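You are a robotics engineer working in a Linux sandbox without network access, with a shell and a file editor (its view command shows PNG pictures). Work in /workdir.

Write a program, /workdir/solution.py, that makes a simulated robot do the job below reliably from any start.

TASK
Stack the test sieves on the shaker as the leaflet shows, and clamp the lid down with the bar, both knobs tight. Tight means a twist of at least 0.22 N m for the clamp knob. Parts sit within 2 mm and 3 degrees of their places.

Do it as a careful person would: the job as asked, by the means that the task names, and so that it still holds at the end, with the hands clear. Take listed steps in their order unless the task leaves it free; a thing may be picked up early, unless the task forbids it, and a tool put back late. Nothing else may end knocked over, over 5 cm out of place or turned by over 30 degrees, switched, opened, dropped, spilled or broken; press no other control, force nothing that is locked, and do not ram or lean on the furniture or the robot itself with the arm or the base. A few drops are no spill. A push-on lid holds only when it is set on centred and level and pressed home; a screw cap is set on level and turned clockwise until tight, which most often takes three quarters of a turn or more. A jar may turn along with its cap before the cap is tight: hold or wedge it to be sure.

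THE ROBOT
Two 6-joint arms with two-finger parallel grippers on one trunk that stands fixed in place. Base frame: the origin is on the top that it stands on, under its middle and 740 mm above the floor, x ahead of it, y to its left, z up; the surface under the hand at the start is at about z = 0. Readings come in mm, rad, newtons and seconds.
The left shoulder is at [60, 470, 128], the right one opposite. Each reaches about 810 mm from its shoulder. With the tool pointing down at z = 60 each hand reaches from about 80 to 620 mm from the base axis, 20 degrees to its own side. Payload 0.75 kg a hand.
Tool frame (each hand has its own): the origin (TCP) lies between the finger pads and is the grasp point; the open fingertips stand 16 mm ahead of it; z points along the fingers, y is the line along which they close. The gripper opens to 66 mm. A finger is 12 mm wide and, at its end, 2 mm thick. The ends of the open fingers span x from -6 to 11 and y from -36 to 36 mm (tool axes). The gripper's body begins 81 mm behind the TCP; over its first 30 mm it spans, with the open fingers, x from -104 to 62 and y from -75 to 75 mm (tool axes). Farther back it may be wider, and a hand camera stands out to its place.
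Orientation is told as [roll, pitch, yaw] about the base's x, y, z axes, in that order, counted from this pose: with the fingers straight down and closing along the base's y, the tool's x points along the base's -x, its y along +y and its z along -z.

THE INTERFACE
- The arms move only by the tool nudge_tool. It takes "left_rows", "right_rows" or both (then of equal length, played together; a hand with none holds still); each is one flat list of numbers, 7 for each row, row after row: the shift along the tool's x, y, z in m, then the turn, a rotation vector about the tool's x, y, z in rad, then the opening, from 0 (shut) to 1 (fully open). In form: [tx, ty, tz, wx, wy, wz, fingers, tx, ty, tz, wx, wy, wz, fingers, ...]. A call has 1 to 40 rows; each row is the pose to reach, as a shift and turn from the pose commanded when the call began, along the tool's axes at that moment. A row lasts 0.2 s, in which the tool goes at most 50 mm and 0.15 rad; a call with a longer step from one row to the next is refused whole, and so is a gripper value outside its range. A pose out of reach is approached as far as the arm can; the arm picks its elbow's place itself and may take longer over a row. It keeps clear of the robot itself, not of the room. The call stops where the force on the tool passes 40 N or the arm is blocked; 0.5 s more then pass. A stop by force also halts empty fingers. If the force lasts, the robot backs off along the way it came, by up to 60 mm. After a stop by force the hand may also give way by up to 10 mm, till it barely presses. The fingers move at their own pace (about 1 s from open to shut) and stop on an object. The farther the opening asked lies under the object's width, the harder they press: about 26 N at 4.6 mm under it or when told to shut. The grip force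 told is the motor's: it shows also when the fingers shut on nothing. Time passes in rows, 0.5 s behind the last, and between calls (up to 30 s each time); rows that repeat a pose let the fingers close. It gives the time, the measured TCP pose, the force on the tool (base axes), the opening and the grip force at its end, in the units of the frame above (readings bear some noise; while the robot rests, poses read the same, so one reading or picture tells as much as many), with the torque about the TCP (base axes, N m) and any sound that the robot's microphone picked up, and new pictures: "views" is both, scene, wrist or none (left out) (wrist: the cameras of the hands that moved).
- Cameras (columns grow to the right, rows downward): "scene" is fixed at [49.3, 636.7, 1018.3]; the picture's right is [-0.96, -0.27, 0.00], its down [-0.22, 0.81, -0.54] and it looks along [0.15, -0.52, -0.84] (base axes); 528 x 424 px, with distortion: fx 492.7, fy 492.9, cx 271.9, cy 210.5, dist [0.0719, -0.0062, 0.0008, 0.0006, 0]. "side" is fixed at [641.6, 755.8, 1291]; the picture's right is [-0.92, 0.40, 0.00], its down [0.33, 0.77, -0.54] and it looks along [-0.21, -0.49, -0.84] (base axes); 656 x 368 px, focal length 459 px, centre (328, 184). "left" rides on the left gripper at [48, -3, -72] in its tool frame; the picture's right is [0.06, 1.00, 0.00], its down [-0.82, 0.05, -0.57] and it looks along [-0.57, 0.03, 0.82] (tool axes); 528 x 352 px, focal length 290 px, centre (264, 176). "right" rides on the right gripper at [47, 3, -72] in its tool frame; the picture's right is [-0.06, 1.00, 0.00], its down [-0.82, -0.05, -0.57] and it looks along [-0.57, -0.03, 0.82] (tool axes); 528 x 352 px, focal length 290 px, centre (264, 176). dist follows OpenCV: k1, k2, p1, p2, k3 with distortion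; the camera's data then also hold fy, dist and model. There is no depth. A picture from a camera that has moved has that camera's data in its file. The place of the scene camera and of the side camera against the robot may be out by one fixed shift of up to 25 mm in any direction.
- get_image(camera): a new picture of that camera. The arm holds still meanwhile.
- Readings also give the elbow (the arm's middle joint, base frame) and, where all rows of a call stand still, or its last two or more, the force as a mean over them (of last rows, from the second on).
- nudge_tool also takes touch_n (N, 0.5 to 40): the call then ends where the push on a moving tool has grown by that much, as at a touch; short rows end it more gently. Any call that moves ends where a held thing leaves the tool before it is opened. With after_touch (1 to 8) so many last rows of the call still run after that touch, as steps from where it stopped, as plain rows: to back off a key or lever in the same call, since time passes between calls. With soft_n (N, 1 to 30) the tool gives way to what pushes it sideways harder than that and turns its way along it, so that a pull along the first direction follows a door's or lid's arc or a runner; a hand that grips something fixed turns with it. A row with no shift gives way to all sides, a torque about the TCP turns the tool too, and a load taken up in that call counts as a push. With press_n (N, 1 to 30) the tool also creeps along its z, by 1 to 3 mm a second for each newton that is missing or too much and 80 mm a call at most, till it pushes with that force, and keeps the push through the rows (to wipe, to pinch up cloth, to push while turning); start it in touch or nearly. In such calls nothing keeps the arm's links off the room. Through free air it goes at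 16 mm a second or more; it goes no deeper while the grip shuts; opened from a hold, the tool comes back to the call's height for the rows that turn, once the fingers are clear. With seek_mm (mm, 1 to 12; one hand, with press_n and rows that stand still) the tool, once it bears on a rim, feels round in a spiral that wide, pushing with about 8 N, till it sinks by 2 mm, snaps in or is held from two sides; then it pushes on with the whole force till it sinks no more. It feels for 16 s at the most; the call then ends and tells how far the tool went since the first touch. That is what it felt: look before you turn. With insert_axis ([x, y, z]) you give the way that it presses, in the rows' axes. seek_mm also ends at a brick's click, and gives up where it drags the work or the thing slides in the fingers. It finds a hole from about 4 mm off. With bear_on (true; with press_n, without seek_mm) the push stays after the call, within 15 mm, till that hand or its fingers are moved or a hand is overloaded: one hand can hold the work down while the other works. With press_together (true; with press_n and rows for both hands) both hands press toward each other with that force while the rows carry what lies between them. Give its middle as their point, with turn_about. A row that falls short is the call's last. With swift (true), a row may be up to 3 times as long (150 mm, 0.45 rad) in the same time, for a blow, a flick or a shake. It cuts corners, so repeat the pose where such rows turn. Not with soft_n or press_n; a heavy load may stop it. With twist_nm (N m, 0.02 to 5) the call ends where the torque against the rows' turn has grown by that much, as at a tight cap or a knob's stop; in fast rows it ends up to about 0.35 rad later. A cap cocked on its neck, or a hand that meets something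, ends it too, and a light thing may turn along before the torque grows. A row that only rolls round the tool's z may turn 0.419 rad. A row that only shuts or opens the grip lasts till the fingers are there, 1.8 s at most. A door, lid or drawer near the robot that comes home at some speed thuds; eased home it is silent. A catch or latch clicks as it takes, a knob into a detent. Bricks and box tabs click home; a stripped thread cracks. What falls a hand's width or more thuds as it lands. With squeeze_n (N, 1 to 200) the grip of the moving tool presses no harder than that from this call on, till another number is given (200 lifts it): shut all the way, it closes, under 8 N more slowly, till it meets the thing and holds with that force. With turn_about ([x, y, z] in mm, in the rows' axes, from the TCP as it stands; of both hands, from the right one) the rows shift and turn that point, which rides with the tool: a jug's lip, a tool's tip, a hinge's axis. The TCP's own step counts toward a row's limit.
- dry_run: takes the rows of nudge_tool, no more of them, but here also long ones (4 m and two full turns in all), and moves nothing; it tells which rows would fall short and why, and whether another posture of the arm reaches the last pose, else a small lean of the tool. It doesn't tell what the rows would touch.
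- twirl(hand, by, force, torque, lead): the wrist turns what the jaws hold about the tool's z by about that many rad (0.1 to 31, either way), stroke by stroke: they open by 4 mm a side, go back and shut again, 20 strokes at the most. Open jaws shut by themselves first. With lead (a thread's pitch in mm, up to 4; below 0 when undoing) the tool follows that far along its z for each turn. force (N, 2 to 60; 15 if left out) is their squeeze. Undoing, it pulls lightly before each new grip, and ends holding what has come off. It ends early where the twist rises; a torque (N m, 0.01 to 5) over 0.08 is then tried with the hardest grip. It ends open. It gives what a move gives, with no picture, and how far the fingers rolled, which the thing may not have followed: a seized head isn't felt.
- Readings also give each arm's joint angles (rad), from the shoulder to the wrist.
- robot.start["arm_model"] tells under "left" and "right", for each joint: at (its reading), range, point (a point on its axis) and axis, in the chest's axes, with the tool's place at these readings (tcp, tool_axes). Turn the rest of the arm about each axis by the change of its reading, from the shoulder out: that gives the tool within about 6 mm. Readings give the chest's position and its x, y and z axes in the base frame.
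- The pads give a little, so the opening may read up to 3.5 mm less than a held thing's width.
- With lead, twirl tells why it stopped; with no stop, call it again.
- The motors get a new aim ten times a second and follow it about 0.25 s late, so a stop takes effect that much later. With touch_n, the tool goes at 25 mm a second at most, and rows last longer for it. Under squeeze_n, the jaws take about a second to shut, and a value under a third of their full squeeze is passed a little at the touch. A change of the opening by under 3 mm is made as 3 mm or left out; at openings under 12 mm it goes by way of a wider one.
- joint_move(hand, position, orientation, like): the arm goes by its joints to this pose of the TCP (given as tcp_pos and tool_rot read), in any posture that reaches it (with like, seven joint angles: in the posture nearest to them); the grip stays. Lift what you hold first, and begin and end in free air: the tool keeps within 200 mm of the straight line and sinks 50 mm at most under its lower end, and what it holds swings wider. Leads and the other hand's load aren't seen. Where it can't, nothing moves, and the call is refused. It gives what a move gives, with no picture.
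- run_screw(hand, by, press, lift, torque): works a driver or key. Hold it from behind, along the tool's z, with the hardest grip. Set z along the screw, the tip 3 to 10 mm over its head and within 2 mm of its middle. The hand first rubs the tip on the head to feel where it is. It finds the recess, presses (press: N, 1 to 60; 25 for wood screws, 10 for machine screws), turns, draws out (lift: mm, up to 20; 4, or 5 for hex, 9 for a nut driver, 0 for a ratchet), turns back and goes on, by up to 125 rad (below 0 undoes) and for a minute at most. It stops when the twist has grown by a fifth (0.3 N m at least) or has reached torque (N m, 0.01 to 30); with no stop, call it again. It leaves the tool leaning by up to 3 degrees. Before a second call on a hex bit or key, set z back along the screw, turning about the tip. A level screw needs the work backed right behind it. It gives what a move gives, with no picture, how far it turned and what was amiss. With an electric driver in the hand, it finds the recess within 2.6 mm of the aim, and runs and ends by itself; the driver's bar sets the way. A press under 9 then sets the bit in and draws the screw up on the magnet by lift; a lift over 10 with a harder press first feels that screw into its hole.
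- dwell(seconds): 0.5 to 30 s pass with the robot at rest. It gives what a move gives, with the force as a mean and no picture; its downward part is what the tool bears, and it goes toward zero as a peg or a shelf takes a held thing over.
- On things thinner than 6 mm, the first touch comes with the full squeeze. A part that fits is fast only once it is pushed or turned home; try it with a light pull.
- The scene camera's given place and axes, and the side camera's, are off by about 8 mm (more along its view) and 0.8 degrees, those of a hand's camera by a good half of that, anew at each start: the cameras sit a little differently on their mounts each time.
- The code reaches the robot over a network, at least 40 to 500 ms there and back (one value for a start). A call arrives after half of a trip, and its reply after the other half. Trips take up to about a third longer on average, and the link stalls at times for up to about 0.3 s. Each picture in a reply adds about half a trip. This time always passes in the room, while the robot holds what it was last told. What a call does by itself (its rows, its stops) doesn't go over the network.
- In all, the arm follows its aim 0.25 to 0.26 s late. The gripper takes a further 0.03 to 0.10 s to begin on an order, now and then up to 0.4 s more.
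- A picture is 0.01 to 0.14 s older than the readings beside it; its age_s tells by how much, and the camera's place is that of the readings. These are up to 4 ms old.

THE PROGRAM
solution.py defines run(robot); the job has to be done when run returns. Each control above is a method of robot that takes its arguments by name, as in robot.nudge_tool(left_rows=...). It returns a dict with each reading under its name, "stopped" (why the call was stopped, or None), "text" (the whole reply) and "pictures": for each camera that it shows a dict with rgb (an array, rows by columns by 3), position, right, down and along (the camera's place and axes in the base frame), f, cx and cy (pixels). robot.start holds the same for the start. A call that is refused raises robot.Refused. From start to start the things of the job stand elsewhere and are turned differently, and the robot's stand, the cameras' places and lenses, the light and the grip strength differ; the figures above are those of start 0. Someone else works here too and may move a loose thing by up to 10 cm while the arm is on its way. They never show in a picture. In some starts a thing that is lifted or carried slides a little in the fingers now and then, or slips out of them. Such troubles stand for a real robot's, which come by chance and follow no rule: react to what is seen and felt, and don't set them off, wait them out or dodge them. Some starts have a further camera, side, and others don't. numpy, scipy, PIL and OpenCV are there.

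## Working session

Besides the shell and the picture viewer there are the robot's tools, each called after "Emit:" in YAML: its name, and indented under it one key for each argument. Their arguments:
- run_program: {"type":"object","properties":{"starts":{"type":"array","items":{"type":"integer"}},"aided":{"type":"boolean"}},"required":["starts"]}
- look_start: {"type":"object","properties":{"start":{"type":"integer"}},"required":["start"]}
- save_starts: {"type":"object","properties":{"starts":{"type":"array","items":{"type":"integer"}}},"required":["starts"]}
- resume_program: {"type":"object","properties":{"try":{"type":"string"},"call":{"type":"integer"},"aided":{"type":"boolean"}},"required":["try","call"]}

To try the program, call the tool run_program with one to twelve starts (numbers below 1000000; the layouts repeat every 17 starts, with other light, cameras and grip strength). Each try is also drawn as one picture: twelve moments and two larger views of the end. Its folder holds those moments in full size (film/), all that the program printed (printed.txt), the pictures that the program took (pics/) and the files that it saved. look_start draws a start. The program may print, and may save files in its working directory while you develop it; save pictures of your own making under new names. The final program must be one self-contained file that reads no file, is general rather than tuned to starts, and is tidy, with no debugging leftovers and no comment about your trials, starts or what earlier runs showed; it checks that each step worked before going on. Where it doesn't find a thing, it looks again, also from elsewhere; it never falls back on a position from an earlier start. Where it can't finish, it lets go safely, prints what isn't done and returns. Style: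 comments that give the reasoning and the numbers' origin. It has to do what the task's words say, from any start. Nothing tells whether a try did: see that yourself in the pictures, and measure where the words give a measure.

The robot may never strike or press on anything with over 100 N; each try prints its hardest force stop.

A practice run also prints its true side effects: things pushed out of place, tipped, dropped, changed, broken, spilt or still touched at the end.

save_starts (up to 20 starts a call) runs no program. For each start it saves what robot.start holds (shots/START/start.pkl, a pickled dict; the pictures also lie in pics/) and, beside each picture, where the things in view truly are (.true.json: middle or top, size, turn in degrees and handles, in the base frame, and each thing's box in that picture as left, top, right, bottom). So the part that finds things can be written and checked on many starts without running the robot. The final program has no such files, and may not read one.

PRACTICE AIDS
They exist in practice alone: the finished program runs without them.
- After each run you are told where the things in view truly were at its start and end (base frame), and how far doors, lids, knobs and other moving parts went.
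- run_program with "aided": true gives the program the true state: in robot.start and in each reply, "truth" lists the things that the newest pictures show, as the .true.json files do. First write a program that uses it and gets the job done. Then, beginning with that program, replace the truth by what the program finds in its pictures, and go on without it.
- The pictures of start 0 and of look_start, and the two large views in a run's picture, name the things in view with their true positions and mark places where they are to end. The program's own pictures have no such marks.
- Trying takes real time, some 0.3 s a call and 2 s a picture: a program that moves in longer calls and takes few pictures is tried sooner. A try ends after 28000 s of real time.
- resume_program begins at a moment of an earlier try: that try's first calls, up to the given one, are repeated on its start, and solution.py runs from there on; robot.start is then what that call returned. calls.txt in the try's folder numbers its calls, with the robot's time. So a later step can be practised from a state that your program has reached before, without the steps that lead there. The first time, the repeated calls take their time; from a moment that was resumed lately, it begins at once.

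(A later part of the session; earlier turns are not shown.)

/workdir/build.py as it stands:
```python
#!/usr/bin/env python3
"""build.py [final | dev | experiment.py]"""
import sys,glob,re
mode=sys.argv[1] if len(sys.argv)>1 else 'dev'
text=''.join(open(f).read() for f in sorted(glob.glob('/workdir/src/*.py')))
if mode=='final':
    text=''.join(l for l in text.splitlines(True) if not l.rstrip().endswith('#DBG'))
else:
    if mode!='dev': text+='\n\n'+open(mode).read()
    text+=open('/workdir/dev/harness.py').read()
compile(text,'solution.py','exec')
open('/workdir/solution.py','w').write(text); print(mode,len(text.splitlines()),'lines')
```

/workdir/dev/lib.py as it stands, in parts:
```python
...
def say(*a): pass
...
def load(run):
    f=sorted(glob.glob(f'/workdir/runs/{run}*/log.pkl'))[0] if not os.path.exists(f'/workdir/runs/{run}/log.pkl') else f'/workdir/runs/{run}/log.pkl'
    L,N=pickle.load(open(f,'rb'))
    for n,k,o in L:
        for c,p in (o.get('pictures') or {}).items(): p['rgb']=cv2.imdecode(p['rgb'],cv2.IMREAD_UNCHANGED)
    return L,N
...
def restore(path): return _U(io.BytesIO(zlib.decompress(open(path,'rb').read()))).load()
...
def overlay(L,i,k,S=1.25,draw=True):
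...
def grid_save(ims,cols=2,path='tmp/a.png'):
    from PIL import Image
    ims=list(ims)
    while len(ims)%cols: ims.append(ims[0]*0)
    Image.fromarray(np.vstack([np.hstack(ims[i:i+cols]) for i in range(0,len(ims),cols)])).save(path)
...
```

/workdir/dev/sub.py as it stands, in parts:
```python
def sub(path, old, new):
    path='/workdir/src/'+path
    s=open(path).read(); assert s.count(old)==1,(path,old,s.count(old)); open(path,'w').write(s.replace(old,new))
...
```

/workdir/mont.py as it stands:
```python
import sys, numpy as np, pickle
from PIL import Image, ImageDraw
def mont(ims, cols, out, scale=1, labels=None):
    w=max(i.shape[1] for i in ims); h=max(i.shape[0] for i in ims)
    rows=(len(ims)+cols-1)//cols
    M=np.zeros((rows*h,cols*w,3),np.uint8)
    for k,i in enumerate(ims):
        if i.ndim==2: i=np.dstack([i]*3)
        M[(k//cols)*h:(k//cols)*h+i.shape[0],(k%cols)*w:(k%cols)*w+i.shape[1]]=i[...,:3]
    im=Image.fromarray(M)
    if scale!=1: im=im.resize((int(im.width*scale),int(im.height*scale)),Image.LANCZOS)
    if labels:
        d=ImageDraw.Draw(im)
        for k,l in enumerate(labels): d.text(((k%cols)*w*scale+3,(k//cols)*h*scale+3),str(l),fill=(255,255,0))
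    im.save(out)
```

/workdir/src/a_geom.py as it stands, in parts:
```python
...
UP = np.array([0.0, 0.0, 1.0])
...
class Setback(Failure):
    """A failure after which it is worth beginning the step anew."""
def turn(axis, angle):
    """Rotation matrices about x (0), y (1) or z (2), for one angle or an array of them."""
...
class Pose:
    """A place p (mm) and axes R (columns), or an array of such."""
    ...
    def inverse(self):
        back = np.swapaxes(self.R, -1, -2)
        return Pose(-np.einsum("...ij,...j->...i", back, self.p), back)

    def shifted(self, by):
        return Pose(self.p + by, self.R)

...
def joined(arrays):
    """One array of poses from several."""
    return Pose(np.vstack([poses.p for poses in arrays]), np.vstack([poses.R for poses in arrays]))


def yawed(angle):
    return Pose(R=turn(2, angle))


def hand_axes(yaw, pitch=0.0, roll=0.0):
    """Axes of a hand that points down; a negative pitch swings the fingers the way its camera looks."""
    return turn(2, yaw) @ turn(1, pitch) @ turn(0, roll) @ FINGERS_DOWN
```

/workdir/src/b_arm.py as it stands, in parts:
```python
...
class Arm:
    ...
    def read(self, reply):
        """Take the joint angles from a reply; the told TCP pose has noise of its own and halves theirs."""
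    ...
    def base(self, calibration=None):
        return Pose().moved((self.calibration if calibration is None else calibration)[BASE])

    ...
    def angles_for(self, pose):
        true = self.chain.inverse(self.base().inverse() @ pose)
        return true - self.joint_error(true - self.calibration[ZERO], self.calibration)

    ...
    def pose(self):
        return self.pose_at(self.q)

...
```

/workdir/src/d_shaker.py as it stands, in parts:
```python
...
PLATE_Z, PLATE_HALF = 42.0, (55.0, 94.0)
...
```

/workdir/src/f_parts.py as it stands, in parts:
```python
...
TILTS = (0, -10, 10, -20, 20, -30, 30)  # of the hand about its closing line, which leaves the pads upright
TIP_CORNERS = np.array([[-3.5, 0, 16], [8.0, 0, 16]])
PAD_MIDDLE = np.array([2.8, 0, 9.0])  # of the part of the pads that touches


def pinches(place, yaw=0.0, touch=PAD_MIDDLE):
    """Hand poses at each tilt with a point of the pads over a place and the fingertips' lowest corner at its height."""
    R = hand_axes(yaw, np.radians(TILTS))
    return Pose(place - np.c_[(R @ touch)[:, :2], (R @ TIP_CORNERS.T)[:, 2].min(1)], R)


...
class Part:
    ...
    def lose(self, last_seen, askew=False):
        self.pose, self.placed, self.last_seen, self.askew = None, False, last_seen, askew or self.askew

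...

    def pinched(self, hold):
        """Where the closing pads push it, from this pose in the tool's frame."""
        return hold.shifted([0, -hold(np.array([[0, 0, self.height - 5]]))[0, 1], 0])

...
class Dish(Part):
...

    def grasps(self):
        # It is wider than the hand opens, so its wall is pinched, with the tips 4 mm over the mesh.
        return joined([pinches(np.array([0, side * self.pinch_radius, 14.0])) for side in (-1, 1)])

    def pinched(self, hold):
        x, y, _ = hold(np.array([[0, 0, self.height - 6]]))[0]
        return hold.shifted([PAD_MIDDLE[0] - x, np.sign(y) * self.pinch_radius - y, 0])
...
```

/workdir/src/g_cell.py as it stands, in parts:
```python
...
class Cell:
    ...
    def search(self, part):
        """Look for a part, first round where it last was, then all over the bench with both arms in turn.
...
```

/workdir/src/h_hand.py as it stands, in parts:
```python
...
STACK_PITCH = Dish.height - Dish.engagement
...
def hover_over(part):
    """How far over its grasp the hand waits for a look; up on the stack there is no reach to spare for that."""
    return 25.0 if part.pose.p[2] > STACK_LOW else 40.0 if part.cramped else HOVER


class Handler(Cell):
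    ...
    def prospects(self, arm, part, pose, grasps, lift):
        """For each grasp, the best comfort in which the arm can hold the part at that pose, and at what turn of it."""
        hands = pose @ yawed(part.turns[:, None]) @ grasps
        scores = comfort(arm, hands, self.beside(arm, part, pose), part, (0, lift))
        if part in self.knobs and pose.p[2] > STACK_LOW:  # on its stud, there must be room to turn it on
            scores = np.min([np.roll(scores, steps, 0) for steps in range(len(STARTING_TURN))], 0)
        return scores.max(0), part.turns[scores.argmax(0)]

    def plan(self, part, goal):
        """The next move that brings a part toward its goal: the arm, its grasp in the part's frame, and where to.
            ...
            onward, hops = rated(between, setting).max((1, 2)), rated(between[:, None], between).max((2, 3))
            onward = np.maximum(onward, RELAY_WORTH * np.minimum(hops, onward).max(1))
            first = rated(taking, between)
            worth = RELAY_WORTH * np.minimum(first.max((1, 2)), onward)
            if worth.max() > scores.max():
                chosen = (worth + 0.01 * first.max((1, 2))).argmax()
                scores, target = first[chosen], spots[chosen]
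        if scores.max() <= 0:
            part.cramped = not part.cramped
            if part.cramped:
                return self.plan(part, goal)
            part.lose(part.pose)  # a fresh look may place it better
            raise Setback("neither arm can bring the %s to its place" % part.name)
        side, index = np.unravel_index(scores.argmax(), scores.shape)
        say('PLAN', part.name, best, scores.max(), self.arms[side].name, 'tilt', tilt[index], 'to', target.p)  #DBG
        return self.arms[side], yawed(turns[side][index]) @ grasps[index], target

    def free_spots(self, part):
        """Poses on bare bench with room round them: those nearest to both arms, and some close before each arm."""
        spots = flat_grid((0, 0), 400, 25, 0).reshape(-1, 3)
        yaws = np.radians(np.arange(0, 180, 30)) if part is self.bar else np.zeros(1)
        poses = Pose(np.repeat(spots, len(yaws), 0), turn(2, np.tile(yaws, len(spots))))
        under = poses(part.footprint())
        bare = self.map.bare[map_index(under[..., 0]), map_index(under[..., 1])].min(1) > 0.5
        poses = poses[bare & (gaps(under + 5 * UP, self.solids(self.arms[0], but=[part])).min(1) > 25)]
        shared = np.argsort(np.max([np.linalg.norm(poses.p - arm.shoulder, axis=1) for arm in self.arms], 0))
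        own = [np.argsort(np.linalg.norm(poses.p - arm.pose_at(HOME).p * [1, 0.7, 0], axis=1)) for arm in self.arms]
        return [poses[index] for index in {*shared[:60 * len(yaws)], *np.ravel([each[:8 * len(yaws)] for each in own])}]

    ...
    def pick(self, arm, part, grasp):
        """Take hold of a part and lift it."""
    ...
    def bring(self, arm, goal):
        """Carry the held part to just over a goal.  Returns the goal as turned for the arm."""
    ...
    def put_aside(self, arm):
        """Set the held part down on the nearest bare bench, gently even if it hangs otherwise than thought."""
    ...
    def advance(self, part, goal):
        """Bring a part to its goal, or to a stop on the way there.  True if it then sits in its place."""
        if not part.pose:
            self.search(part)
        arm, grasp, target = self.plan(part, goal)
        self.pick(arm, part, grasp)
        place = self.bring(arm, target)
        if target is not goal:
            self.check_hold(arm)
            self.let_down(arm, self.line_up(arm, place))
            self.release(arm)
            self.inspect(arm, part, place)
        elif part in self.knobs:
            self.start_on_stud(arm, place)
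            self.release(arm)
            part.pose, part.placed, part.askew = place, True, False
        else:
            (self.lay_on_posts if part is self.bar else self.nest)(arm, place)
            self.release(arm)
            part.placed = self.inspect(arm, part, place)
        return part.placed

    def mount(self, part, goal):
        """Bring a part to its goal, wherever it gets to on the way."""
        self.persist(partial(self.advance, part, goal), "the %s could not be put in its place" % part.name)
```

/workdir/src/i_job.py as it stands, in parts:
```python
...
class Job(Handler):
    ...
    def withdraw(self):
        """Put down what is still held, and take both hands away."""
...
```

```bash
cd /workdir; cp -r src tmp/src_047; cat > tmp/ed.py <<'E'
exec(open('/workdir/dev/sub.py').read())
sub('f_parts.py','''def pinches(place, yaw=0.0, touch=PAD_MIDDLE):
    """Hand poses at each tilt with a point of the pads over a place and the fingertips' lowest corner at its height."""
    R = hand_axes(yaw, np.radians(TILTS))
''','''def pinches(place, tilts, yaw=0.0, roll=0.0, touch=PAD_MIDDLE):
    """Hand poses at each tilt with a point of the pads over a place and the fingertips' lowest corner at its height."""
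    R = hand_axes(yaw, np.radians(tilts), np.radians(roll))
''')
sub('f_parts.py','''    def pinched(self, hold):
        """Where the closing pads push it, from this pose in the tool's frame."""
''','''    def stretches(self):
        """Grasps for where the wrist can't get over it.  At steeper ones, the hand's body would meet the bench."""
        return self.grasps((-50, -40, 40))

    def pinched(self, hold):
        """Where the closing pads push it, from this pose in the tool's frame."""
''')
sub('f_parts.py','''        return joined([pinches(np.array([0, side * self.pinch_radius, 14.0])) for side in (-1, 1)])

    def pinched(self, hold):
        x, y, _''','''        return joined([pinches(np.array([0, side * self.pinch_radius, 14.0]), TILTS) for side in (-1, 1)])

    def stretches(self):
        # The hand leans out over the near wall, and the closing pads swing the far side up.
        return joined([pinches(np.array([0, side * self.pinch_radius, 16.0]), [0], roll=-side * lean, touch=TIP_MIDDLE)
                       for side in (-1, 1) for lean in (25, 36, 47)])

    def pinched(self, hold):
        axis = hold.R[:, 2]
        hold = Pose(TIP_MIDDLE, turn(0, np.arctan(axis[1] / axis[2]))) @ hold.shifted(-TIP_MIDDLE)
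        x, y, _''')
sub('f_parts.py','''PAD_MIDDLE = np.array([2.8, 0, 9.0])  # of the part of the pads that touches
''','''PAD_MIDDLE, TIP_MIDDLE = np.array([[2.8, 0, 9.0], [2.8, 0, 16.0]])  # of the part of the pads that touches; of its end
''')
sub('f_parts.py','''    def grasps(self):
        return pinches((self.disc_top + 3) * UP)''','''    def grasps(self, tilts=TILTS):
        return pinches((self.disc_top + 3) * UP, tilts)''')
sub('f_parts.py','''    def grasps(self):
        return pinches((self.boss + 1) * UP, touch=PAD_MIDDLE * UP)''','''    def grasps(self, tilts=TILTS):
        return pinches((self.boss + 1) * UP, tilts, touch=PAD_MIDDLE * UP)''')
sub('f_parts.py','''    def grasps(self):
        # Off the bench its height is less sure, but there is room for the fingertips to go deeper.
        depth = 2.5 if self.pose.p[2] < 4 else 0.5
        return joined([pinches(np.array([0, y, depth]), np.pi / 2) for y in ((0, -30, 30) if self.cramped else (0,))])
''','''    def grasps(self, tilts=TILTS):
        # Off the bench its height is less sure, but there is room for the fingertips to go deeper.
        depth, places = 2.5 if self.pose.p[2] < 4 else 0.5, (0, -30, 30) if self.cramped else (0,)
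        return joined([pinches(np.array([0, y, depth]), tilts, np.pi / 2) for y in places])
''')
sub('h_hand.py','''            part.cramped = not part.cramped
            if part.cramped:
                return self.plan(part, goal)
            part.lose(part.pose)  # a fresh look may place it better
            raise Setback("neither arm can bring the %s to its place" % part.name)
        side, index''','''            part.cramped = not part.cramped
            return self.plan(part, goal) if part.cramped else self.plan_fetch(part)
        side, index''')
sub('h_hand.py','''    def free_spots(self, part):''','''    def plan_fetch(self, part):
        """The least leaning move that at any rate gets a part away from where it lies; it has no set end."""
        grasps = part.stretches()
        scores, turns = zip(*(self.prospects(arm, part, part.pose, grasps, hover_over(part)) for arm in self.arms))
        if np.max(scores) <= 0:
            part.lose(part.pose)  # a fresh look may place it better
            raise Setback("neither arm can bring the %s to its place" % part.name)
        worth = np.where(np.greater(scores, 0), np.minimum(scores, 3) - 40 * grasps.R[:, 2, 2], 0)
        side, index = np.unravel_index(worth.argmax(), worth.shape)
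        say('FETCH', part.name, np.round(scores, 1).tolist(), self.arms[side].name, index)  #DBG
        return self.arms[side], yawed(turns[side][index]) @ grasps[index], None

    def free_spots(self, part):''')
sub('h_hand.py','''        self.pick(arm, part, grasp)
        place = self.bring(arm, target)
''','''        self.pick(arm, part, grasp)
        if not target:
            self.put_aside(arm)
            return False
        place = self.bring(arm, target)
''')
E
python tmp/ed.py; cat > tmp/r3.py <<'E'
exec(open('/workdir/dev/lib.py').read())
by=pickle.load(open('tmp/by.pkl','rb')); C={}
log=[]; say=lambda *a: log.append(a)
for lay,name,x,y in pickle.load(open('tmp/B.pkl','rb')):
    c=C.get(lay) or C.setdefault(lay,restore(by[lay])); base=c.arms[0].base()
    p=base(np.array([[x,y,0.]]))[0]
    part=min((k for k in c.parts if k.name==name),key=lambda k:np.linalg.norm(k.pose.p-p)); home=part.pose
    part.pose=Pose([*p[:2],home.p[2]],home.R)
    try:
        arm,g,_=c.plan_fetch(part); print(lay,name,x,y,log[-1][2:],arm.angles_for(part.pose@g))
        if isinstance(part,Dish): h=part.pinched(g.inverse()); print('     hold',h.p,h.R[:,2])
    except Setback: print(lay,name,x,y,'NONE')
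    part.pose=home
E
python tmp/r3.py
```

```text
0 yellow sieve 16.0 -290.0 ([[-104.5, -104.5, -19.6, -104.5, -104.5, -18.8], [-2.7, 6.3, 10.1, -4.2, 7.7, 10.1]], 'right', np.int64(1)) [ 1.23  0.02  2.45  0.48  1.13 -1.02]
     hold [ 2.8 38.6 32. ] [ 0.  0. -1.]
0 yellow sieve 17.0 -286.0 ([[-104.5, -31.4, -19.4, -104.5, -35.3, -18.6], [-1.3, 6.2, 10.1, -3.0, 7.6, 10.2]], 'right', np.int64(1)) [ 1.23  0.03  2.44  0.48  1.13 -1.02]
     hold [ 2.8 38.6 32. ] [ 0.  0. -1.]
0 red sieve 83.0 -35.0 ([[3.0, 10.1, 10.2, 3.1, 10.1, 10.2], [2.9, 10.1, 10.2, 2.9, 10.1, 10.2]], 'left', np.int64(0)) [1.27 0.62 1.37 0.55 1.23 2.87]
     hold [ 2.8 38.6 32. ] [ 0. -0. -1.]
2 orange sieve 11.0 295.0 ([[3.0, 9.3, 10.2, 4.1, 10.1, 10.2], [-104.5, -104.5, -24.0, -104.5, -104.5, -19.7]], 'left', np.int64(0)) [ 1.24 -0.11  2.51  0.38  1.06  2.22]
     hold [ 2.8 38.6 32. ] [ 0. -0. -1.]
2 orange sieve 11.0 299.0 ([[1.7, 9.0, 10.2, 3.2, 9.4, 10.2], [-104.5, -104.5, -24.1, -104.5, -104.5, -24.9]], 'left', np.int64(3)) [ 1.25 -0.11  2.51  0.38  1.06 -0.91]
     hold [  2.8 -38.6  32. ] [ 0.  0. -1.]
3 purple sieve 8.0 161.0 ([[-1.4, 10.1, 10.2, -1.5, 10.1, 10.2], [-16.8, -9.7, -4.4, -17.2, -9.9, -10.3]], 'left', np.int64(1)) [1.18 0.07 2.38 0.89 0.9  2.52]
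     hold [ 2.8 38.6 32. ] [ 0.  0. -1.]
3 purple sieve 8.0 165.0 ([[-1.1, 10.1, 10.2, -1.1, 10.1, 10.2], [-16.9, -11.0, -4.6, -17.3, -10.0, -11.7]], 'left', np.int64(1)) [1.17 0.06 2.4  0.88 0.9  2.52]
     hold [ 2.8 38.6 32. ] [ 0.  0. -1.]
4 bar 663.0 -332.0 NONE
4 bar 607.0 -327.0 NONE
4 bar 666.0 -336.0 NONE
4 bar 610.0 -328.0 NONE
4 bar 668.0 -340.0 NONE
4 bar 613.0 -329.0 NONE
6 purple sieve 15.0 188.0 ([[3.8, 10.2, 10.2, 3.8, 10.2, 10.2], [-16.4, -9.0, -3.9, -17.0, -9.4, -10.4]], 'left', np.int64(0)) [ 1.26 -0.05  2.44  0.56  0.81  2.68]
     hold [ 2.8 38.6 32. ] [ 0. -0. -1.]
6 purple sieve 15.0 192.0 ([[4.3, 10.2, 10.2, 4.3, 10.2, 10.2], [-16.5, -11.2, -4.1, -17.0, -9.5, -10.5]], 'left', np.int64(0)) [ 1.25 -0.06  2.45  0.56  0.81  2.68]
     hold [ 2.8 38.6 32. ] [ 0. -0. -1.]
7 yellow sieve 30.0 -153.0 ([[-12.1, -7.2, -7.2, -13.0, -5.8, -0.5], [5.2, 10.2, 10.2, 5.2, 10.2, 10.2]], 'right', np.int64(0)) [ 1.24  0.07  2.3   0.6   0.84 -0.36]
     hold [ 2.8 38.6 32. ] [ 0. -0. -1.]
8 purple sieve 8.0 182.0 ([[0.3, 10.1, 8.5, 0.4, 10.1, 10.1], [-15.3, -7.8, -2.7, -15.8, -8.2, -7.4]], 'left', np.int64(3)) [ 1.29 -0.03  2.42  0.56  0.8  -0.38]
     hold [  2.8 -38.6  32. ] [ 0.  0. -1.]
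8 purple sieve -35.0 146.0 ([[-17.0, -5.1, 6.0, -16.9, -5.2, 6.0], [-19.0, -12.9, -7.1, -19.3, -12.4, -7.6]], 'left', np.int64(2)) [1.24 0.16 2.41 1.05 0.93 2.29]
     hold [ 2.8 38.6 32. ] [ 0.  0. -1.]
8 purple sieve 5.0 106.0 ([[-6.7, 4.0, 8.0, -6.8, 4.0, 9.9], [-10.5, -4.2, 1.5, -10.6, -4.1, 1.4]], 'left', np.int64(1)) [1.26 0.2  2.2  0.77 0.9  2.58]
     hold [ 2.8 38.6 32. ] [ 0.  0. -1.]
8 purple sieve 10.0 184.0 ([[1.2, 10.1, 8.2, 1.4, 10.1, 10.1], [-15.0, -7.6, -2.4, -15.5, -7.9, -8.2]], 'left', np.int64(3)) [ 1.28 -0.03  2.42  0.55  0.81 -0.39]
     hold [  2.8 -38.6  32. ] [ 0.  0. -1.]
8 purple sieve -35.0 150.0 ([[-16.8, -4.8, 6.4, -16.7, -4.9, 6.4], [-19.0, -13.0, -7.6, -19.3, -13.2, -8.1]], 'left', np.int64(2)) [1.23 0.15 2.42 1.05 0.93 2.29]
     hold [ 2.8 38.6 32. ] [ 0.  0. -1.]
8 purple sieve 4.0 109.0 ([[-6.8, 4.0, 6.8, -6.9, 4.0, 8.8], [-10.8, -4.5, 1.1, -11.0, -4.4, 1.1]], 'left', np.int64(1)) [1.26 0.19 2.21 0.78 0.9  2.58]
     hold [ 2.8 38.6 32. ] [ 0.  0. -1.]
8 red sieve 4.0 -132.0 ([[-15.5, -9.7, -3.9, -15.9, -9.3, -4.0], [1.5, 10.1, 10.2, 1.4, 10.1, 10.1]], 'right', np.int64(0)) [ 1.28  0.11  2.23  0.64  0.89 -0.35]
     hold [ 2.8 38.6 32. ] [ 0. -0. -1.]
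8 red sieve 4.0 -128.0 ([[-15.4, -9.6, -3.8, -15.4, -9.2, -3.8], [1.1, 10.1, 10.2, 1.1, 10.1, 10.2]], 'right', np.int64(0)) [ 1.28  0.12  2.21  0.64  0.89 -0.35]
     hold [ 2.8 38.6 32. ] [ 0. -0. -1.]
9 pan 0.0 -131.0 ([[-16.2, -10.0, -6.9, -16.6, -10.1, -4.7], [0.4, 10.1, 10.2, 0.3, 10.1, 10.2]], 'right', np.int64(0)) [ 1.29  0.1   2.23  0.65  0.87 -0.31]
     hold [ 2.8 38.6 32. ] [ 0. -0. -1.]
9 pan 1.0 -126.0 ([[-16.0, -10.1, -5.3, -15.9, -9.7, -4.3], [0.2, 10.1, 10.2, 0.2, 10.1, 10.2]], 'right', np.int64(0)) [ 1.29  0.12  2.21  0.64  0.87 -0.3 ]
     hold [ 2.8 38.6 32. ] [ 0. -0. -1.]
10 yellow sieve -4.0 -101.0 ([[-16.1, -9.6, -3.9, -16.1, -9.6, -3.9], [-9.6, 0.8, 10.1, -9.6, 0.7, 10.1]], 'right', np.int64(1)) [ 1.29  0.21  2.18  0.86  0.88 -0.53]
     hold [ 2.8 38.6 32. ] [ 0.  0. -1.]
10 yellow sieve -4.0 -97.0 ([[-16.1, -9.5, -3.7, -16.0, -9.5, -3.7], [-9.8, 0.5, 10.0, -9.8, 0.4, 10.1]], 'right', np.int64(1)) [ 1.29  0.22  2.17  0.86  0.88 -0.53]
     hold [ 2.8 38.6 32. ] [ 0.  0. -1.]
10 yellow sieve 36.0 -137.0 ([[-10.1, -7.9, -1.1, -10.4, -4.1, 1.4], [4.9, 10.2, 10.2, 4.8, 10.2, 10.2]], 'right', np.int64(0)) [ 1.25  0.1   2.25  0.61  0.85 -0.38]
     hold [ 2.8 38.6 32. ] [ 0. -0. -1.]
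10 knob -14.0 333.0 NONE
10 knob -57.0 295.0 NONE
10 knob -15.0 257.0 ([[6.3, -3.2, -3.2], [-25.6, -104.5, -104.5]], 'left', np.int64(0)) [ 1.23  0.16  2.47  0.89  1.12 -2.69]
10 knob 8.0 205.0 ([[10.1, 4.9, 4.9], [-14.2, -17.9, -17.9]], 'left', np.int64(1)) [ 1.25  0.07  2.46  0.97  0.9  -2.4 ]
10 knob -12.0 336.0 NONE
10 knob -57.0 300.0 NONE
10 knob -16.0 260.0 ([[6.1, -3.3, -3.3], [-25.8, -104.5, -104.5]], 'left', np.int64(0)) [ 1.23  0.15  2.48  0.89  1.12 -2.69]
10 knob 3.0 207.0 ([[10.1, 3.2, 3.2], [-15.1, -18.8, -18.8]], 'left', np.int64(1)) [ 1.26  0.06  2.47  0.98  0.89 -2.39]
11 pan -11.0 138.0 ([[-9.8, 1.8, 10.1, -9.8, 1.9, 10.1], [-17.9, -11.2, -5.8, -17.4, -11.2, -10.8]], 'left', np.int64(4)) [ 1.28  0.13  2.31  0.83  0.88 -0.58]
     hold [  2.8 -38.6  32. ] [ 0. -0. -1.]
11 pan 30.0 99.0 ([[-0.4, 10.1, 10.1, -0.4, 10.1, 10.2], [-9.2, -2.7, 2.4, -9.4, -3.3, 1.9]], 'left', np.int64(1)) [1.19 0.24 2.14 0.77 0.96 2.57]
     hold [ 2.8 38.6 32. ] [ 0.  0. -1.]
11 pan -11.0 142.0 ([[-9.6, 2.3, 10.1, -9.6, 2.4, 10.1], [-17.9, -11.3, -5.9, -17.4, -12.8, -10.9]], 'left', np.int64(4)) [ 1.27  0.12  2.32  0.84  0.88 -0.59]
     hold [  2.8 -38.6  32. ] [ 0. -0. -1.]
11 pan 29.0 101.0 ([[-0.5, 10.1, 10.1, -0.5, 10.1, 10.2], [-9.4, -2.9, 2.1, -9.7, -3.5, 1.4]], 'left', np.int64(1)) [1.19 0.23 2.15 0.77 0.96 2.57]
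     hold [ 2.8 38.6 32. ] [ 0.  0. -1.]
14 bar 519.0 -304.0 NONE
14 bar 522.0 -305.0 NONE
14 bar 580.0 -318.0 NONE
14 bar 525.0 -306.0 NONE
14 knob -2.0 187.0 ([[8.1, -1.2, -1.2], [-11.0, -15.1, -15.1]], 'left', np.int64(0)) [ 1.21  0.21  2.4   0.96  1.08 -2.56]
14 knob 39.0 148.0 ([[10.1, 8.8, 6.2], [-1.4, -5.9, -5.9]], 'left', np.int64(1)) [ 1.21  0.18  2.3   0.85  0.94 -2.3 ]
14 knob -1.0 192.0 ([[9.1, -0.2, -0.2], [-11.0, -17.0, -17.0]], 'left', np.int64(0)) [ 1.21  0.2   2.41  0.95  1.08 -2.57]
14 knob 37.0 150.0 ([[10.1, 8.4, 6.7], [-1.9, -6.3, -6.3]], 'left', np.int64(1)) [ 1.21  0.17  2.31  0.86  0.94 -2.3 ]
14 knob 55.0 96.0 ([[10.1, 7.8, 5.5], [4.0, -0.8, -0.8]], 'left', np.int64(1)) [ 1.22  0.31  2.09  0.81  0.99 -2.21]
16 yellow sieve 34.0 139.0 ([[4.7, 10.2, 10.2, 4.7, 10.2, 10.2], [-8.3, -2.1, 3.3, -8.5, -5.6, -3.8]], 'left', np.int64(0)) [1.25 0.09 2.26 0.54 0.88 2.71]
     hold [ 2.8 38.6 32. ] [ 0. -0. -1.]
16 yellow sieve 34.0 143.0 ([[5.1, 10.2, 10.2, 5.2, 10.2, 10.2], [-8.4, -2.3, 3.1, -8.6, -5.1, -4.4]], 'left', np.int64(0)) [1.24 0.08 2.27 0.54 0.88 2.7 ]
     hold [ 2.8 38.6 32. ] [ 0. -0. -1.]
```

```bash
cd /workdir; cat > dev/e16.py <<'E'
def run(robot):
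    job = restore('/workdir/runs/045_start76/ckpt_128.z'); JOB.append(job)
    for a in job.arms: a.read(robot.start)
    job.mount(job.dishes[1], Pose([0, 0, PLATE_Z + STACK_PITCH]))
    job.withdraw()
E
./build.py dev/e16.py
```

```text
dev/e16.py 2259 lines
```

Emit:
resume_program:
  try: "045_start76"
  call: 128

```text
start 76: the program ran to its end; ended at 464 s after 43 calls; force stops 0; side effects: none; picture: runs/048_start76/film.png
truly, at the start (base frame, mm): sieve pan middle [234.0, -182.0, 14.0], turned -1.0 degrees; test sieve middle [68.0, 146.0, 14.0], turned -173.0 degrees; test sieve middle [185.0, -295.0, 14.0], turned -156.0 degrees; test sieve middle [395.0, 206.0, 14.0], turned 3.0 degrees; test sieve middle [110.0, -132.0, 14.0], turned -85.0 degrees; test sieve middle [205.0, 387.0, 14.0], turned -62.0 degrees; test sieve middle [202.0, 153.0, 14.0], turned -4.0 degrees; sieve lid middle [230.0, -415.0, 13.0], turned -10.0 degrees; clamp bar middle [408.0, -216.0, 15.0], turned -95.0 degrees; clamp knob middle [405.0, -57.0, 10.0], turned 40.0 degrees; clamp knob middle [309.0, 239.0, 10.0], turned 85.0 degrees; bar rest middle [417.0, -330.0, 7.0], turned -93.0 degrees; leaflet middle [592.0, -99.0, 133.0], turned -93.0 degrees
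truly, at the end (base frame, mm): sieve pan middle [278.0, -30.0, 56.0], turned 141.0 degrees; test sieve middle [279.0, -30.0, 76.0], turned -110.0 degrees; test sieve middle [185.0, -295.0, 14.0], turned -156.0 degrees; test sieve middle [395.0, 206.0, 14.0], turned 3.0 degrees; test sieve middle [110.0, -132.0, 14.0], turned -85.0 degrees; test sieve middle [205.0, 387.0, 14.0], turned -62.0 degrees; test sieve middle [202.0, 153.0, 14.0], turned -4.0 degrees; sieve lid middle [230.0, -415.0, 13.0], turned -10.0 degrees; clamp bar middle [408.0, -216.0, 15.0], turned -95.0 degrees; clamp knob middle [405.0, -57.0, 10.0], turned 40.0 degrees; clamp knob middle [309.0, 239.0, 10.0], turned 85.0 degrees; bar rest middle [417.0, -330.0, 7.0], turned -93.0 degrees; sealed pellet jar middle [608.0, -590.0, 63.0], turned -85.0 degrees; sealed pellet jar middle [588.0, -690.0, 63.0], turned -84.0 degrees
```

```bash
cd /workdir; cat runs/048_start76/say.txt | cut -c1-220; cat tmp/q8.py
```

```text
[2]       purple sieve [-306.76  166.67   -1.87] lean 0.32 share 0.78 iv 0.87 ag 0.98 br 1.0 new
[2]       purple sieve [-372.06  133.98    0.05] lean 0.01 share 0.15 iv 0.55 ag 0.2 br 0.51 new
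[2]    found purple sieve [-306.76  166.67   -1.87] 0.32
[2]       yellow sieve [ -90.45 -262.86   -0.37] lean 0.06 share 0.87 iv 1.0 ag 0.9 br 0.52 
[2]       blue sieve [120.88 237.31  -0.31] lean 0.09 share 0.91 iv 0.5 ag 1.0 br 0.0 
[2]       red sieve [-167.1  -101.27   -0.83] lean 0.12 share 0.96 iv 1.0 ag 0.99 br 0.94 
[2]       green sieve [-69.84 417.7    0.  ] lean 0.0 share 0.0 iv 0.0 ag 0.0 br 0.0 
[2]       orange sieve [-73.59 182.21  -2.04] lean 0.16 share 0.72 iv 0.9 ag 1.0 br 1.0 
[2]       lid [ -46.   -388.01   -0.71] lean 0.04 share 0.99 iv 1.0 ag 0.71 br 0.93 
[2]       bar [ 129.94 -187.3     7.  ] lean 0.0 share 0.0 iv 0.0 ag 0.0 br 0.0 
[2]       knob [ 33.17 269.05  -1.07] lean 0.01 share 1.0 iv 1.0 ag 1.0 br 1.0 
[2]       knob [127.08 -26.12   0.  ] lean 0.0 share 0.0 iv 0.0 ag 0.0 br 0.0 
[2] FETCH purple sieve [[-18.5, -7.0, 3.5, -18.4, -7.1, 3.5], [-18.8, -12.6, -7.2, -18.8, -12.6, -7.2]] left 2
[6]       purple sieve [-306.06  167.31   -1.98] lean 0.08 share 0.74 iv 0.69 ag 1.0 br 0.59 
[6]       yellow sieve [ -90.45 -262.86    0.  ] lean 0.0 share 0.0 iv 0.0 ag 0.0 br 0.0 
[6]       blue sieve [120.88 237.31   0.  ] lean 0.0 share 0.0 iv 0.0 ag 0.0 br 0.0 
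[6]       red sieve [-167.1  -101.27    0.  ] lean 0.0 share 0.0 iv 0.0 ag 0.0 br 0.0 
[6]       green sieve [-69.84 417.7    0.  ] lean 0.0 share 0.0 iv 0.0 ag 0.0 br 0.0 
[6]       orange sieve [-73.59 182.21   0.  ] lean 0.0 share 0.0 iv 0.0 ag 0.0 br 0.0 
[6]       lid [ -46.   -388.01    0.  ] lean 0.0 share 0.0 iv 0.0 ag 0.0 br 0.0 
[6]       bar [ 129.94 -187.3     7.  ] lean 0.0 share 0.0 iv 0.0 ag 0.0 br 0.0 
[6]       knob [ 33.17 269.05   0.  ] lean 0.0 share 0.0 iv 0.0 ag 0.0 br 0.0 
[6]       knob [127.08 -26.12   0.  ] lean 0.0 share 0.0 iv 0.0 ag 0.0 br 0.0 
[6]   pick purple sieve [ 0.71  0.64 -0.1  -0.15  0.21 -0.  ] [-306.06  167.31   -1.98]
[7]    at [-0.03  0.47 -1.2   0.14  0.04  0.06]
[8]       purple sieve [-305.82  167.32   -0.92] lean 0.12 share 0.83 iv 0.82 ag 0.99 br 0.43 
[8]       yellow sieve [ -90.45 -262.86    0.  ] lean 0.0 share 0.0 iv 0.0 ag 0.0 br 0.0 
[8]       blue sieve [120.88 237.31   0.  ] lean 0.0 share 0.0 iv 0.0 ag 0.0 br 0.0 
[8]       red sieve [-167.1  -101.27    0.  ] lean 0.0 share 0.0 iv 0.0 ag 0.0 br 0.0 
[8]       green sieve [-69.84 417.7    0.  ] lean 0.0 share 0.0 iv 0.0 ag 0.0 br 0.0 
[8]       orange sieve [-73.59 182.21   0.  ] lean 0.0 share 0.0 iv 0.0 ag 0.0 br 0.0 
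[8]       lid [ -46.   -388.01    0.  ] lean 0.0 share 0.0 iv 0.0 ag 0.0 br 0.0 
[8]       bar [ 129.94 -187.3     7.  ] lean 0.0 share 0.0 iv 0.0 ag 0.0 br 0.0 
[8]       knob [ 33.17 269.05   0.  ] lean 0.0 share 0.0 iv 0.0 ag 0.0 br 0.0 
[8]       knob [127.08 -26.12   0.  ] lean 0.0 share 0.0 iv 0.0 ag 0.0 br 0.0 
[8]   pick purple sieve [0.24 0.01 1.06 0.03 0.06 0.  ] [-305.82  167.32   -0.92]
[9]    at [-0.77  0.5  -2.01  0.23  0.11 -0.16]
[10]    width 1.4 33.0
[12]   hold  [35. 37.] w 1.4 [-0.09  0.1   0.43  0.16  0.33  0.22] share 0.59
[12]   bring 10.2 [ 0.68  0.01  2.29 -0.06  0.84  2.24]
[12]    route 18 [[-259, 186, 67], [-53, 246, 85], [14, 328, 49]]
[15]     over [-0.15  0.23 12.63 -0.04 -0.06  0.16]
[16]     down [ 0.1  -0.35 -0.32 -0.23  0.    0.02]
[19]   inspect purple sieve [ 0.35 -0.89 -0.75  0.28  0.23  0.  ] share 0.88 scores 108.56 105.85
[19] PLAN purple sieve 22.99 22.99 left tilt 20 to [ 0.  0. 62.]
[22]       purple sieve [-24.1  324.19  -0.67] lean 0.08 share 0.98 iv 0.7 ag 1.0 br 1.0 
[22]       yellow sieve [ -90.45 -262.86    0.  ] lean 0.0 share 0.0 iv 0.0 ag 0.0 br 0.0 
[22]       blue sieve [120.88 237.31   0.  ] lean 0.0 share 0.0 iv 0.0 ag 0.0 br 0.0 
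[22]       red sieve [-167.1  -101.27    0.  ] lean 0.0 share 0.0 iv 0.0 ag 0.0 br 0.0 
[22]       green sieve [-69.84 417.7    0.  ] lean 0.0 share 0.0 iv 0.0 ag 0.0 br 0.0 
[22]       orange sieve [-75.04 181.64  -0.19] lean 0.05 share 1.0 iv 0.19 ag 0.0 br 0.0 
[22]       lid [ -46.   -388.01    0.  ] lean 0.0 share 0.0 iv 0.0 ag 0.0 br 0.0 
[22]       bar [ 129.94 -187.3     7.  ] lean 0.0 share 0.0 iv 0.0 ag 0.0 br 0.0 
[22]       knob [ 33.1  267.85  -0.78] lean 0.02 share 1.0 iv 0.55 ag 1.0 br 1.0 
[22]       knob [127.08 -26.12   0.  ] lean 0.0 share 0.0 iv 0.0 ag 0.0 br 0.0 
[22]   pick purple sieve [ 0.9  -0.81 -0.67  0.02 -0.08  0.  ] [-24.1  324.19  -0.67]
[23]    at [ 0.47  0.53  0.23 -0.16 -0.    0.13]
[24]       purple sieve [-24.3  323.95   0.07] lean 0.23 share 0.78 iv 0.66 ag 1.0 br 0.98 
[24]       yellow sieve [ -90.45 -262.86    0.  ] lean 0.0 share 0.0 iv 0.0 ag 0.0 br 0.0 
[24]       blue sieve [120.88 237.31   0.  ] lean 0.0 share 0.0 iv 0.0 ag 0.0 br 0.0 
[24]       red sieve [-167.1  -101.27    0.  ] lean 0.0 share 0.0 iv 0.0 ag 0.0 br 0.0 
[24]       green sieve [-69.84 417.7    0.  ] lean 0.0 share 0.0 iv 0.0 ag 0.0 br 0.0 
[24]       orange sieve [-73.59 182.21   0.  ] lean 0.0 share 0.0 iv 0.0 ag 0.0 br 0.0 
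[24]       lid [ -46.   -388.01    0.  ] lean 0.0 share 0.0 iv 0.0 ag 0.0 br 0.0 
[24]       bar [ 129.94 -187.3     7.  ] lean 0.0 share 0.0 iv 0.0 ag 0.0 br 0.0 
[24]       knob [ 33.63 267.39  -1.09] lean 0.02 share 1.0 iv 0.45 ag 1.0 br 0.97 
[24]       knob [127.08 -26.12   0.  ] lean 0.0 share 0.0 iv 0.0 ag 0.0 br 0.0 
[24]   pick purple sieve [-0.2  -0.24  0.74  0.12 -0.1   0.  ] [-24.3  323.95   0.07]
[26]    at [-0.28  0.17 -0.06 -0.06  0.11  0.06]
[27]    width 2.5 32.9
[29]   hold  [73. 73.] w 2.5 [-0.3  -0.29 -0.3  -0.74 -0.22 -0.9 ] share 0.81
[29]   bring 9.23 [1.04 0.85 0.74 0.3  1.47 1.69]
[29]    route 18 [[-45, 290, 73], [118, 97, 102], [53, -21, 129], [29, -26, 111]]
[33]   hold  [77. 81.] w 2.5 [-0.35 -0.07  0.43 -0.26 -0.94  0.11] share 0.82
[36]     over [ 0.36  0.09 12.07  0.04 -0.13 -0.04]
[37]     down [ 0.29  0.01  0.89  0.05 -0.08  0.13]
[38]   hold  [69. 76.] w 2.5 [-0.19  0.12  0.53 -0.2  -0.11 -0.21] share 0.78
[38]     skirt [0.09 0.1  0.48] 0.67
[38]     off [0.09 0.1  0.48]
[41]   inspect purple sieve [ 0.52 -0.07 -0.86  0.02  0.73 -0.  ] share 0.79 scores 125.47 123.03
[41]    route 18 [[29, -26, 138], [79, 3, 115], [23, 497, 327]]
[43] cpu 7.63 time 463.9
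exec(open('/workdir/dev/lib.py').read())
import sys
run,side,lo,hi=sys.argv[1],sys.argv[2],int(sys.argv[3]),int(sys.argv[4])
L,N=load(run); job=restore(sorted(glob.glob(f'runs/{run}/ckpt_*.z'))[-1]); a=job.arms[side=='right']
for i in range(lo,hi):
    n,k,o=L[i]
    if side+'_rows' in k:
        a.read(o); print(i,len(k[side+'_rows'])//7,a.pose.p,np.degrees(a.q).round(1),'F',o[side+'_force'],'T',o[side+'_ft_torque'],'w',o[side+'_width'],(o['stopped'] or '')[:20])
```

```bash
cd /workdir; cat > dev/e17.py <<'E'
VERBOSE = False
def run(robot):
    job = restore('/workdir/runs/045_start76/ckpt_128.z'); JOB.append(job)
    for a in job.arms: a.read(robot.start)
    for part, idx in [(job.knobs[0], (0, 1, 2)), (job.lid, (0, 2)), (job.bar, (0, 2)), (job.dishes[4], (0, 4, 5))]:
        for i in idx:
            try:
                if not part.pose: job.search(part)
                g = part.stretches()[[i]]
                res = [job.prospects(arm, part, part.pose, g, hover_over(part)) for arm in job.arms]
                side = int(res[1][0][0] > res[0][0][0]); arm = job.arms[side]
                say('TEST', part.name, i, res)
                if res[side][0][0] <= 0: continue
                job.pick(arm, part, yawed(res[side][1][0]) @ g[0])
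                job.put_aside(arm)
            except Setback as s:
                say('SETBACK', s)
                for arm in job.arms:
                    if arm.held: job.put_aside(arm)
    job.withdraw()
E
./build.py dev/e17.py
```

```text
dev/e17.py 2274 lines
```

Emit:
resume_program:
  try: "045_start76"
  call: 128

```text
start 76: the program ran to its end; ended at 691 s after 138 calls; force stops 0; side effects: none; picture: runs/049_start76/film.png
truly, at the start (base frame, mm): sieve pan middle [234.0, -182.0, 14.0], turned -1.0 degrees; test sieve middle [68.0, 146.0, 14.0], turned -173.0 degrees; test sieve middle [185.0, -295.0, 14.0], turned -156.0 degrees; test sieve middle [395.0, 206.0, 14.0], turned 3.0 degrees; test sieve middle [110.0, -132.0, 14.0], turned -85.0 degrees; test sieve middle [205.0, 387.0, 14.0], turned -62.0 degrees; test sieve middle [202.0, 153.0, 14.0], turned -4.0 degrees; sieve lid middle [230.0, -415.0, 13.0], turned -10.0 degrees; clamp bar middle [408.0, -216.0, 15.0], turned -95.0 degrees; clamp knob middle [405.0, -57.0, 10.0], turned 40.0 degrees; clamp knob middle [309.0, 239.0, 10.0], turned 85.0 degrees; bar rest middle [417.0, -330.0, 7.0], turned -93.0 degrees; leaflet middle [592.0, -99.0, 133.0], turned -93.0 degrees
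truly, at the end (base frame, mm): sieve pan middle [278.0, -30.0, 56.0], turned 141.0 degrees; test sieve middle [-28.0, 137.0, 14.0], turned -170.0 degrees; test sieve middle [185.0, -295.0, 14.0], turned -156.0 degrees; test sieve middle [395.0, 206.0, 14.0], turned 3.0 degrees; test sieve middle [128.0, -155.0, 14.0], turned -33.0 degrees; test sieve middle [205.0, 387.0, 14.0], turned -62.0 degrees; test sieve middle [202.0, 153.0, 14.0], turned -4.0 degrees; sieve lid middle [275.0, -379.0, 13.0], turned -40.0 degrees; clamp bar middle [408.0, -216.0, 15.0], turned -95.0 degrees; clamp knob middle [405.0, -57.0, 10.0], turned 40.0 degrees; clamp knob middle [301.0, 295.0, 10.0], turned 56.0 degrees; bar rest middle [417.0, -330.0, 7.0], turned -93.0 degrees; sealed pellet jar middle [608.0, -590.0, 63.0], turned -85.0 degrees; sealed pellet jar middle [588.0, -690.0, 63.0], turned -84.0 degrees
```

```bash
cd /workdir; grep -v route runs/049_start76/say.txt | cut -c1-170
```

```text
[0] TEST knob 0 [(array([10.15]), array([4.54])), (array([1.52]), array([1.05]))]
[3]   pick knob None None
[3] SETBACK the knob is not where it was
[6]    found knob [ 32.97 268.91  -0.69] 0.01
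[6] TEST knob 1 [(array([10.14]), array([4.54])), (array([-104.53]), array([0.]))]
[9]   pick knob None None
[9] SETBACK the knob is not where it was
[12]    found knob [ 32.49 269.13  -0.74] 0.0
[12] TEST knob 2 [(array([10.13]), array([1.4])), (array([-104.53]), array([0.]))]
[15]   pick knob [-0.35 -0.47  1.    0.   -0.   -0.  ] [ 32.14 268.66   0.25]
[17]    at [ 0.25 -0.37 -0.1   0.02  0.05  0.08]
[18]   pick knob [ 0.08 -0.02  0.35 -0.    0.01  0.  ] [ 32.22 268.64   0.6 ]
[21]    at [-0.46  0.45 -0.67  0.1   0.04 -0.02]
[22]    width 34.6 33.3
[24]   hold  [51. 51.] w 34.6 [-0.22 -0.41 -0.14 -0.01 -0.05  0.02] share 0.93
[24]   bring 10.24 [0.24 0.27 2.17 0.62 1.14 0.68]
[27]     over [ 0.17 -0.05  8.84 -0.08  0.03 -0.  ]
[28]     down [-0.45 -0.14 -1.01 -0.13 -0.06  0.14]
[31]   inspect knob [ 0.09  0.04  0.29  0.54 -0.64  0.  ] share 0.91 scores 78.77 78.79
[31] TEST lid 0 [(array([-104.53]), array([0.])), (array([10.19]), array([2.27]))]
[36]   pick lid None None
[36] SETBACK the lid is not where it was
[39]    found lid [ -46.78 -384.97   -0.91] 0.0
[39] TEST lid 2 [(array([-104.53]), array([0.])), (array([10.3]), array([6.11]))]
[42]   pick lid [ 0.95 -0.36  0.96 -0.    0.14  0.  ] [ -45.82 -385.33    0.05]
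[43]    at [ 0.22  0.02  0.18  0.09 -0.1   0.16]
[44]   pick lid [ 0.07  0.15  0.25  0.05  0.08 -0.  ] [ -45.76 -385.18    0.3 ]
[45]    at [-0.09  0.12 -0.02  0.01  0.12  0.06]
[46]    width 22.3 32.5
[48]   hold  [54. 54.] w 22.3 [-0.05  0.32 -0.54  0.    0.62 -0.01] share 0.78
[48]   bring 10.3 [-0.01  0.24  2.19  0.49  1.34  0.43]
[51]     over [-0.33 -0.35 11.94  0.04  0.14  0.17]
[52]     down [-0.88 -0.14 -1.37 -0.11 -0.06 -0.08]
[55]   inspect lid [-1.56  0.2   0.17  0.37  0.81  0.  ] share 0.97 scores 83.16 82.06
[55] TEST bar 0 [(array([-104.53]), array([0.])), (array([10.22]), array([3.14]))]
[59]   pick bar None None
[59] SETBACK the bar is not where it was
[73]    found bar [ 131.48 -187.92    3.65] 1.96
[73] TEST bar 2 [(array([-104.53]), array([0.])), (array([10.17]), array([0.]))]
[78]   pick bar None None
[78] SETBACK the bar is not where it was
[78] TEST red sieve 0 [(array([-0.56]), array([2.09])), (array([10.17]), array([0.7]))]
[82]   pick red sieve [-1.49  1.63  0.64 -0.1   0.1  -0.  ] [-168.31 -101.     -0.55]
[83]    at [0.03 0.21 0.76 0.05 0.09 0.24]
[84]   pick red sieve [ 0.15  0.04  0.97  0.09 -0.15  0.  ] [-168.16 -100.96    0.42]
[85]    at [ 0.03  0.24 -0.04 -0.    0.05 -0.02]
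[86]    width 1.4 32.4
[88]   hold  [55. 59.] w 1.4 [ 0.57  0.34  0.89 -0.04  0.9  -1.4 ] share 0.69
[88]   bring 9.08 [1.21 0.09 2.16 0.05 0.91 0.  ]
[90]     over [-0.33 -0.34 12.06 -0.01  0.12  0.08]
[91]     down [ 0.28  0.3  -1.23 -0.03  0.05  0.08]
[94]   inspect red sieve [0.78 0.36 0.01 0.46 0.39 0.  ] share 0.79 scores 96.86 92.57
[94] TEST red sieve 4 [(array([-3.6]), array([5.41])), (array([10.25]), array([3.67]))]
[98]   pick red sieve [ 0.51  0.91 -2.66  0.17 -0.41  0.  ] [-149.49 -124.09   -2.66]
[99]    at [-0.11 -0.17  0.42 -0.   -0.2   0.37]
[100]   pick red sieve [ 0.71 -0.68  2.64 -0.06  0.42  0.  ] [-148.78 -124.77   -0.03]
[102]    at [ 0.25  0.31 -0.48 -0.13 -0.03  0.01]
[103]    width 2.9 32.6
[105]   hold SLID [31. 65.] w 2.9 [ 0.88 -0.19  0.77 -0.15  5.5   0.27] share 0.75
[105]   bring 10.1 [ 1.19  0.1   2.15  0.09  1.01 -2.86]
[112]     over [ 0.19  0.27 12.74  0.1  -0.17 -0.16]
[113]     down [-0.11 -0.16 -1.78 -0.04  0.03 -0.04]
[116]   inspect red sieve [-0.1  -0.44  0.28 -0.34  1.14 -0.  ] share 0.86 scores 108.86 103.87
[116] TEST red sieve 5 [(array([-6.3]), array([5.76])), (array([10.23]), array([3.84]))]
[122]   pick red sieve [-1.13 -0.19 -2.55  0.21 -0.4   0.  ] [-151.13 -125.19   -2.55]
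[124]    at [-0.3  -0.76 -0.55  0.02 -0.03  0.24]
[125]   pick red sieve [ 0.82 -0.78  2.18 -0.19  0.59  0.  ] [-150.3  -125.97   -0.37]
[126]    at [-0.26  0.21  0.08 -0.05 -0.05  0.  ]
[127]    width 1.4 33.3
[129]   hold SLID [47. 62.] w 1.4 [-0.72 -0.17  2.    0.42 -3.86  0.12] share 0.7
[129]   bring 9.61 [1.2  0.08 2.17 0.07 0.85 2.75]
[133]     over [-0.3  -0.23 12.64  0.03 -0.04  0.01]
[134]     down [-0.31 -0.62 -1.29 -0.12  0.16  0.23]
[137]   inspect red sieve [ 0.21 -0.2   0.19 -0.69  0.61  0.  ] share 0.76 scores 106.58 99.86
[138] cpu 13.03 time 691.4
```

```bash
cd /workdir; cat > tmp/r4.py <<'E'
exec(open('/workdir/dev/lib.py').read())
L,N=load('049_start76')
grid_save([overlay(L,i,dict(arm=list(L[i][2]['pictures'])[0]),1.0,False) for i in (3,9,36,59,78,105)],2)
E
python tmp/r4.py
```

```text
(no output)
```

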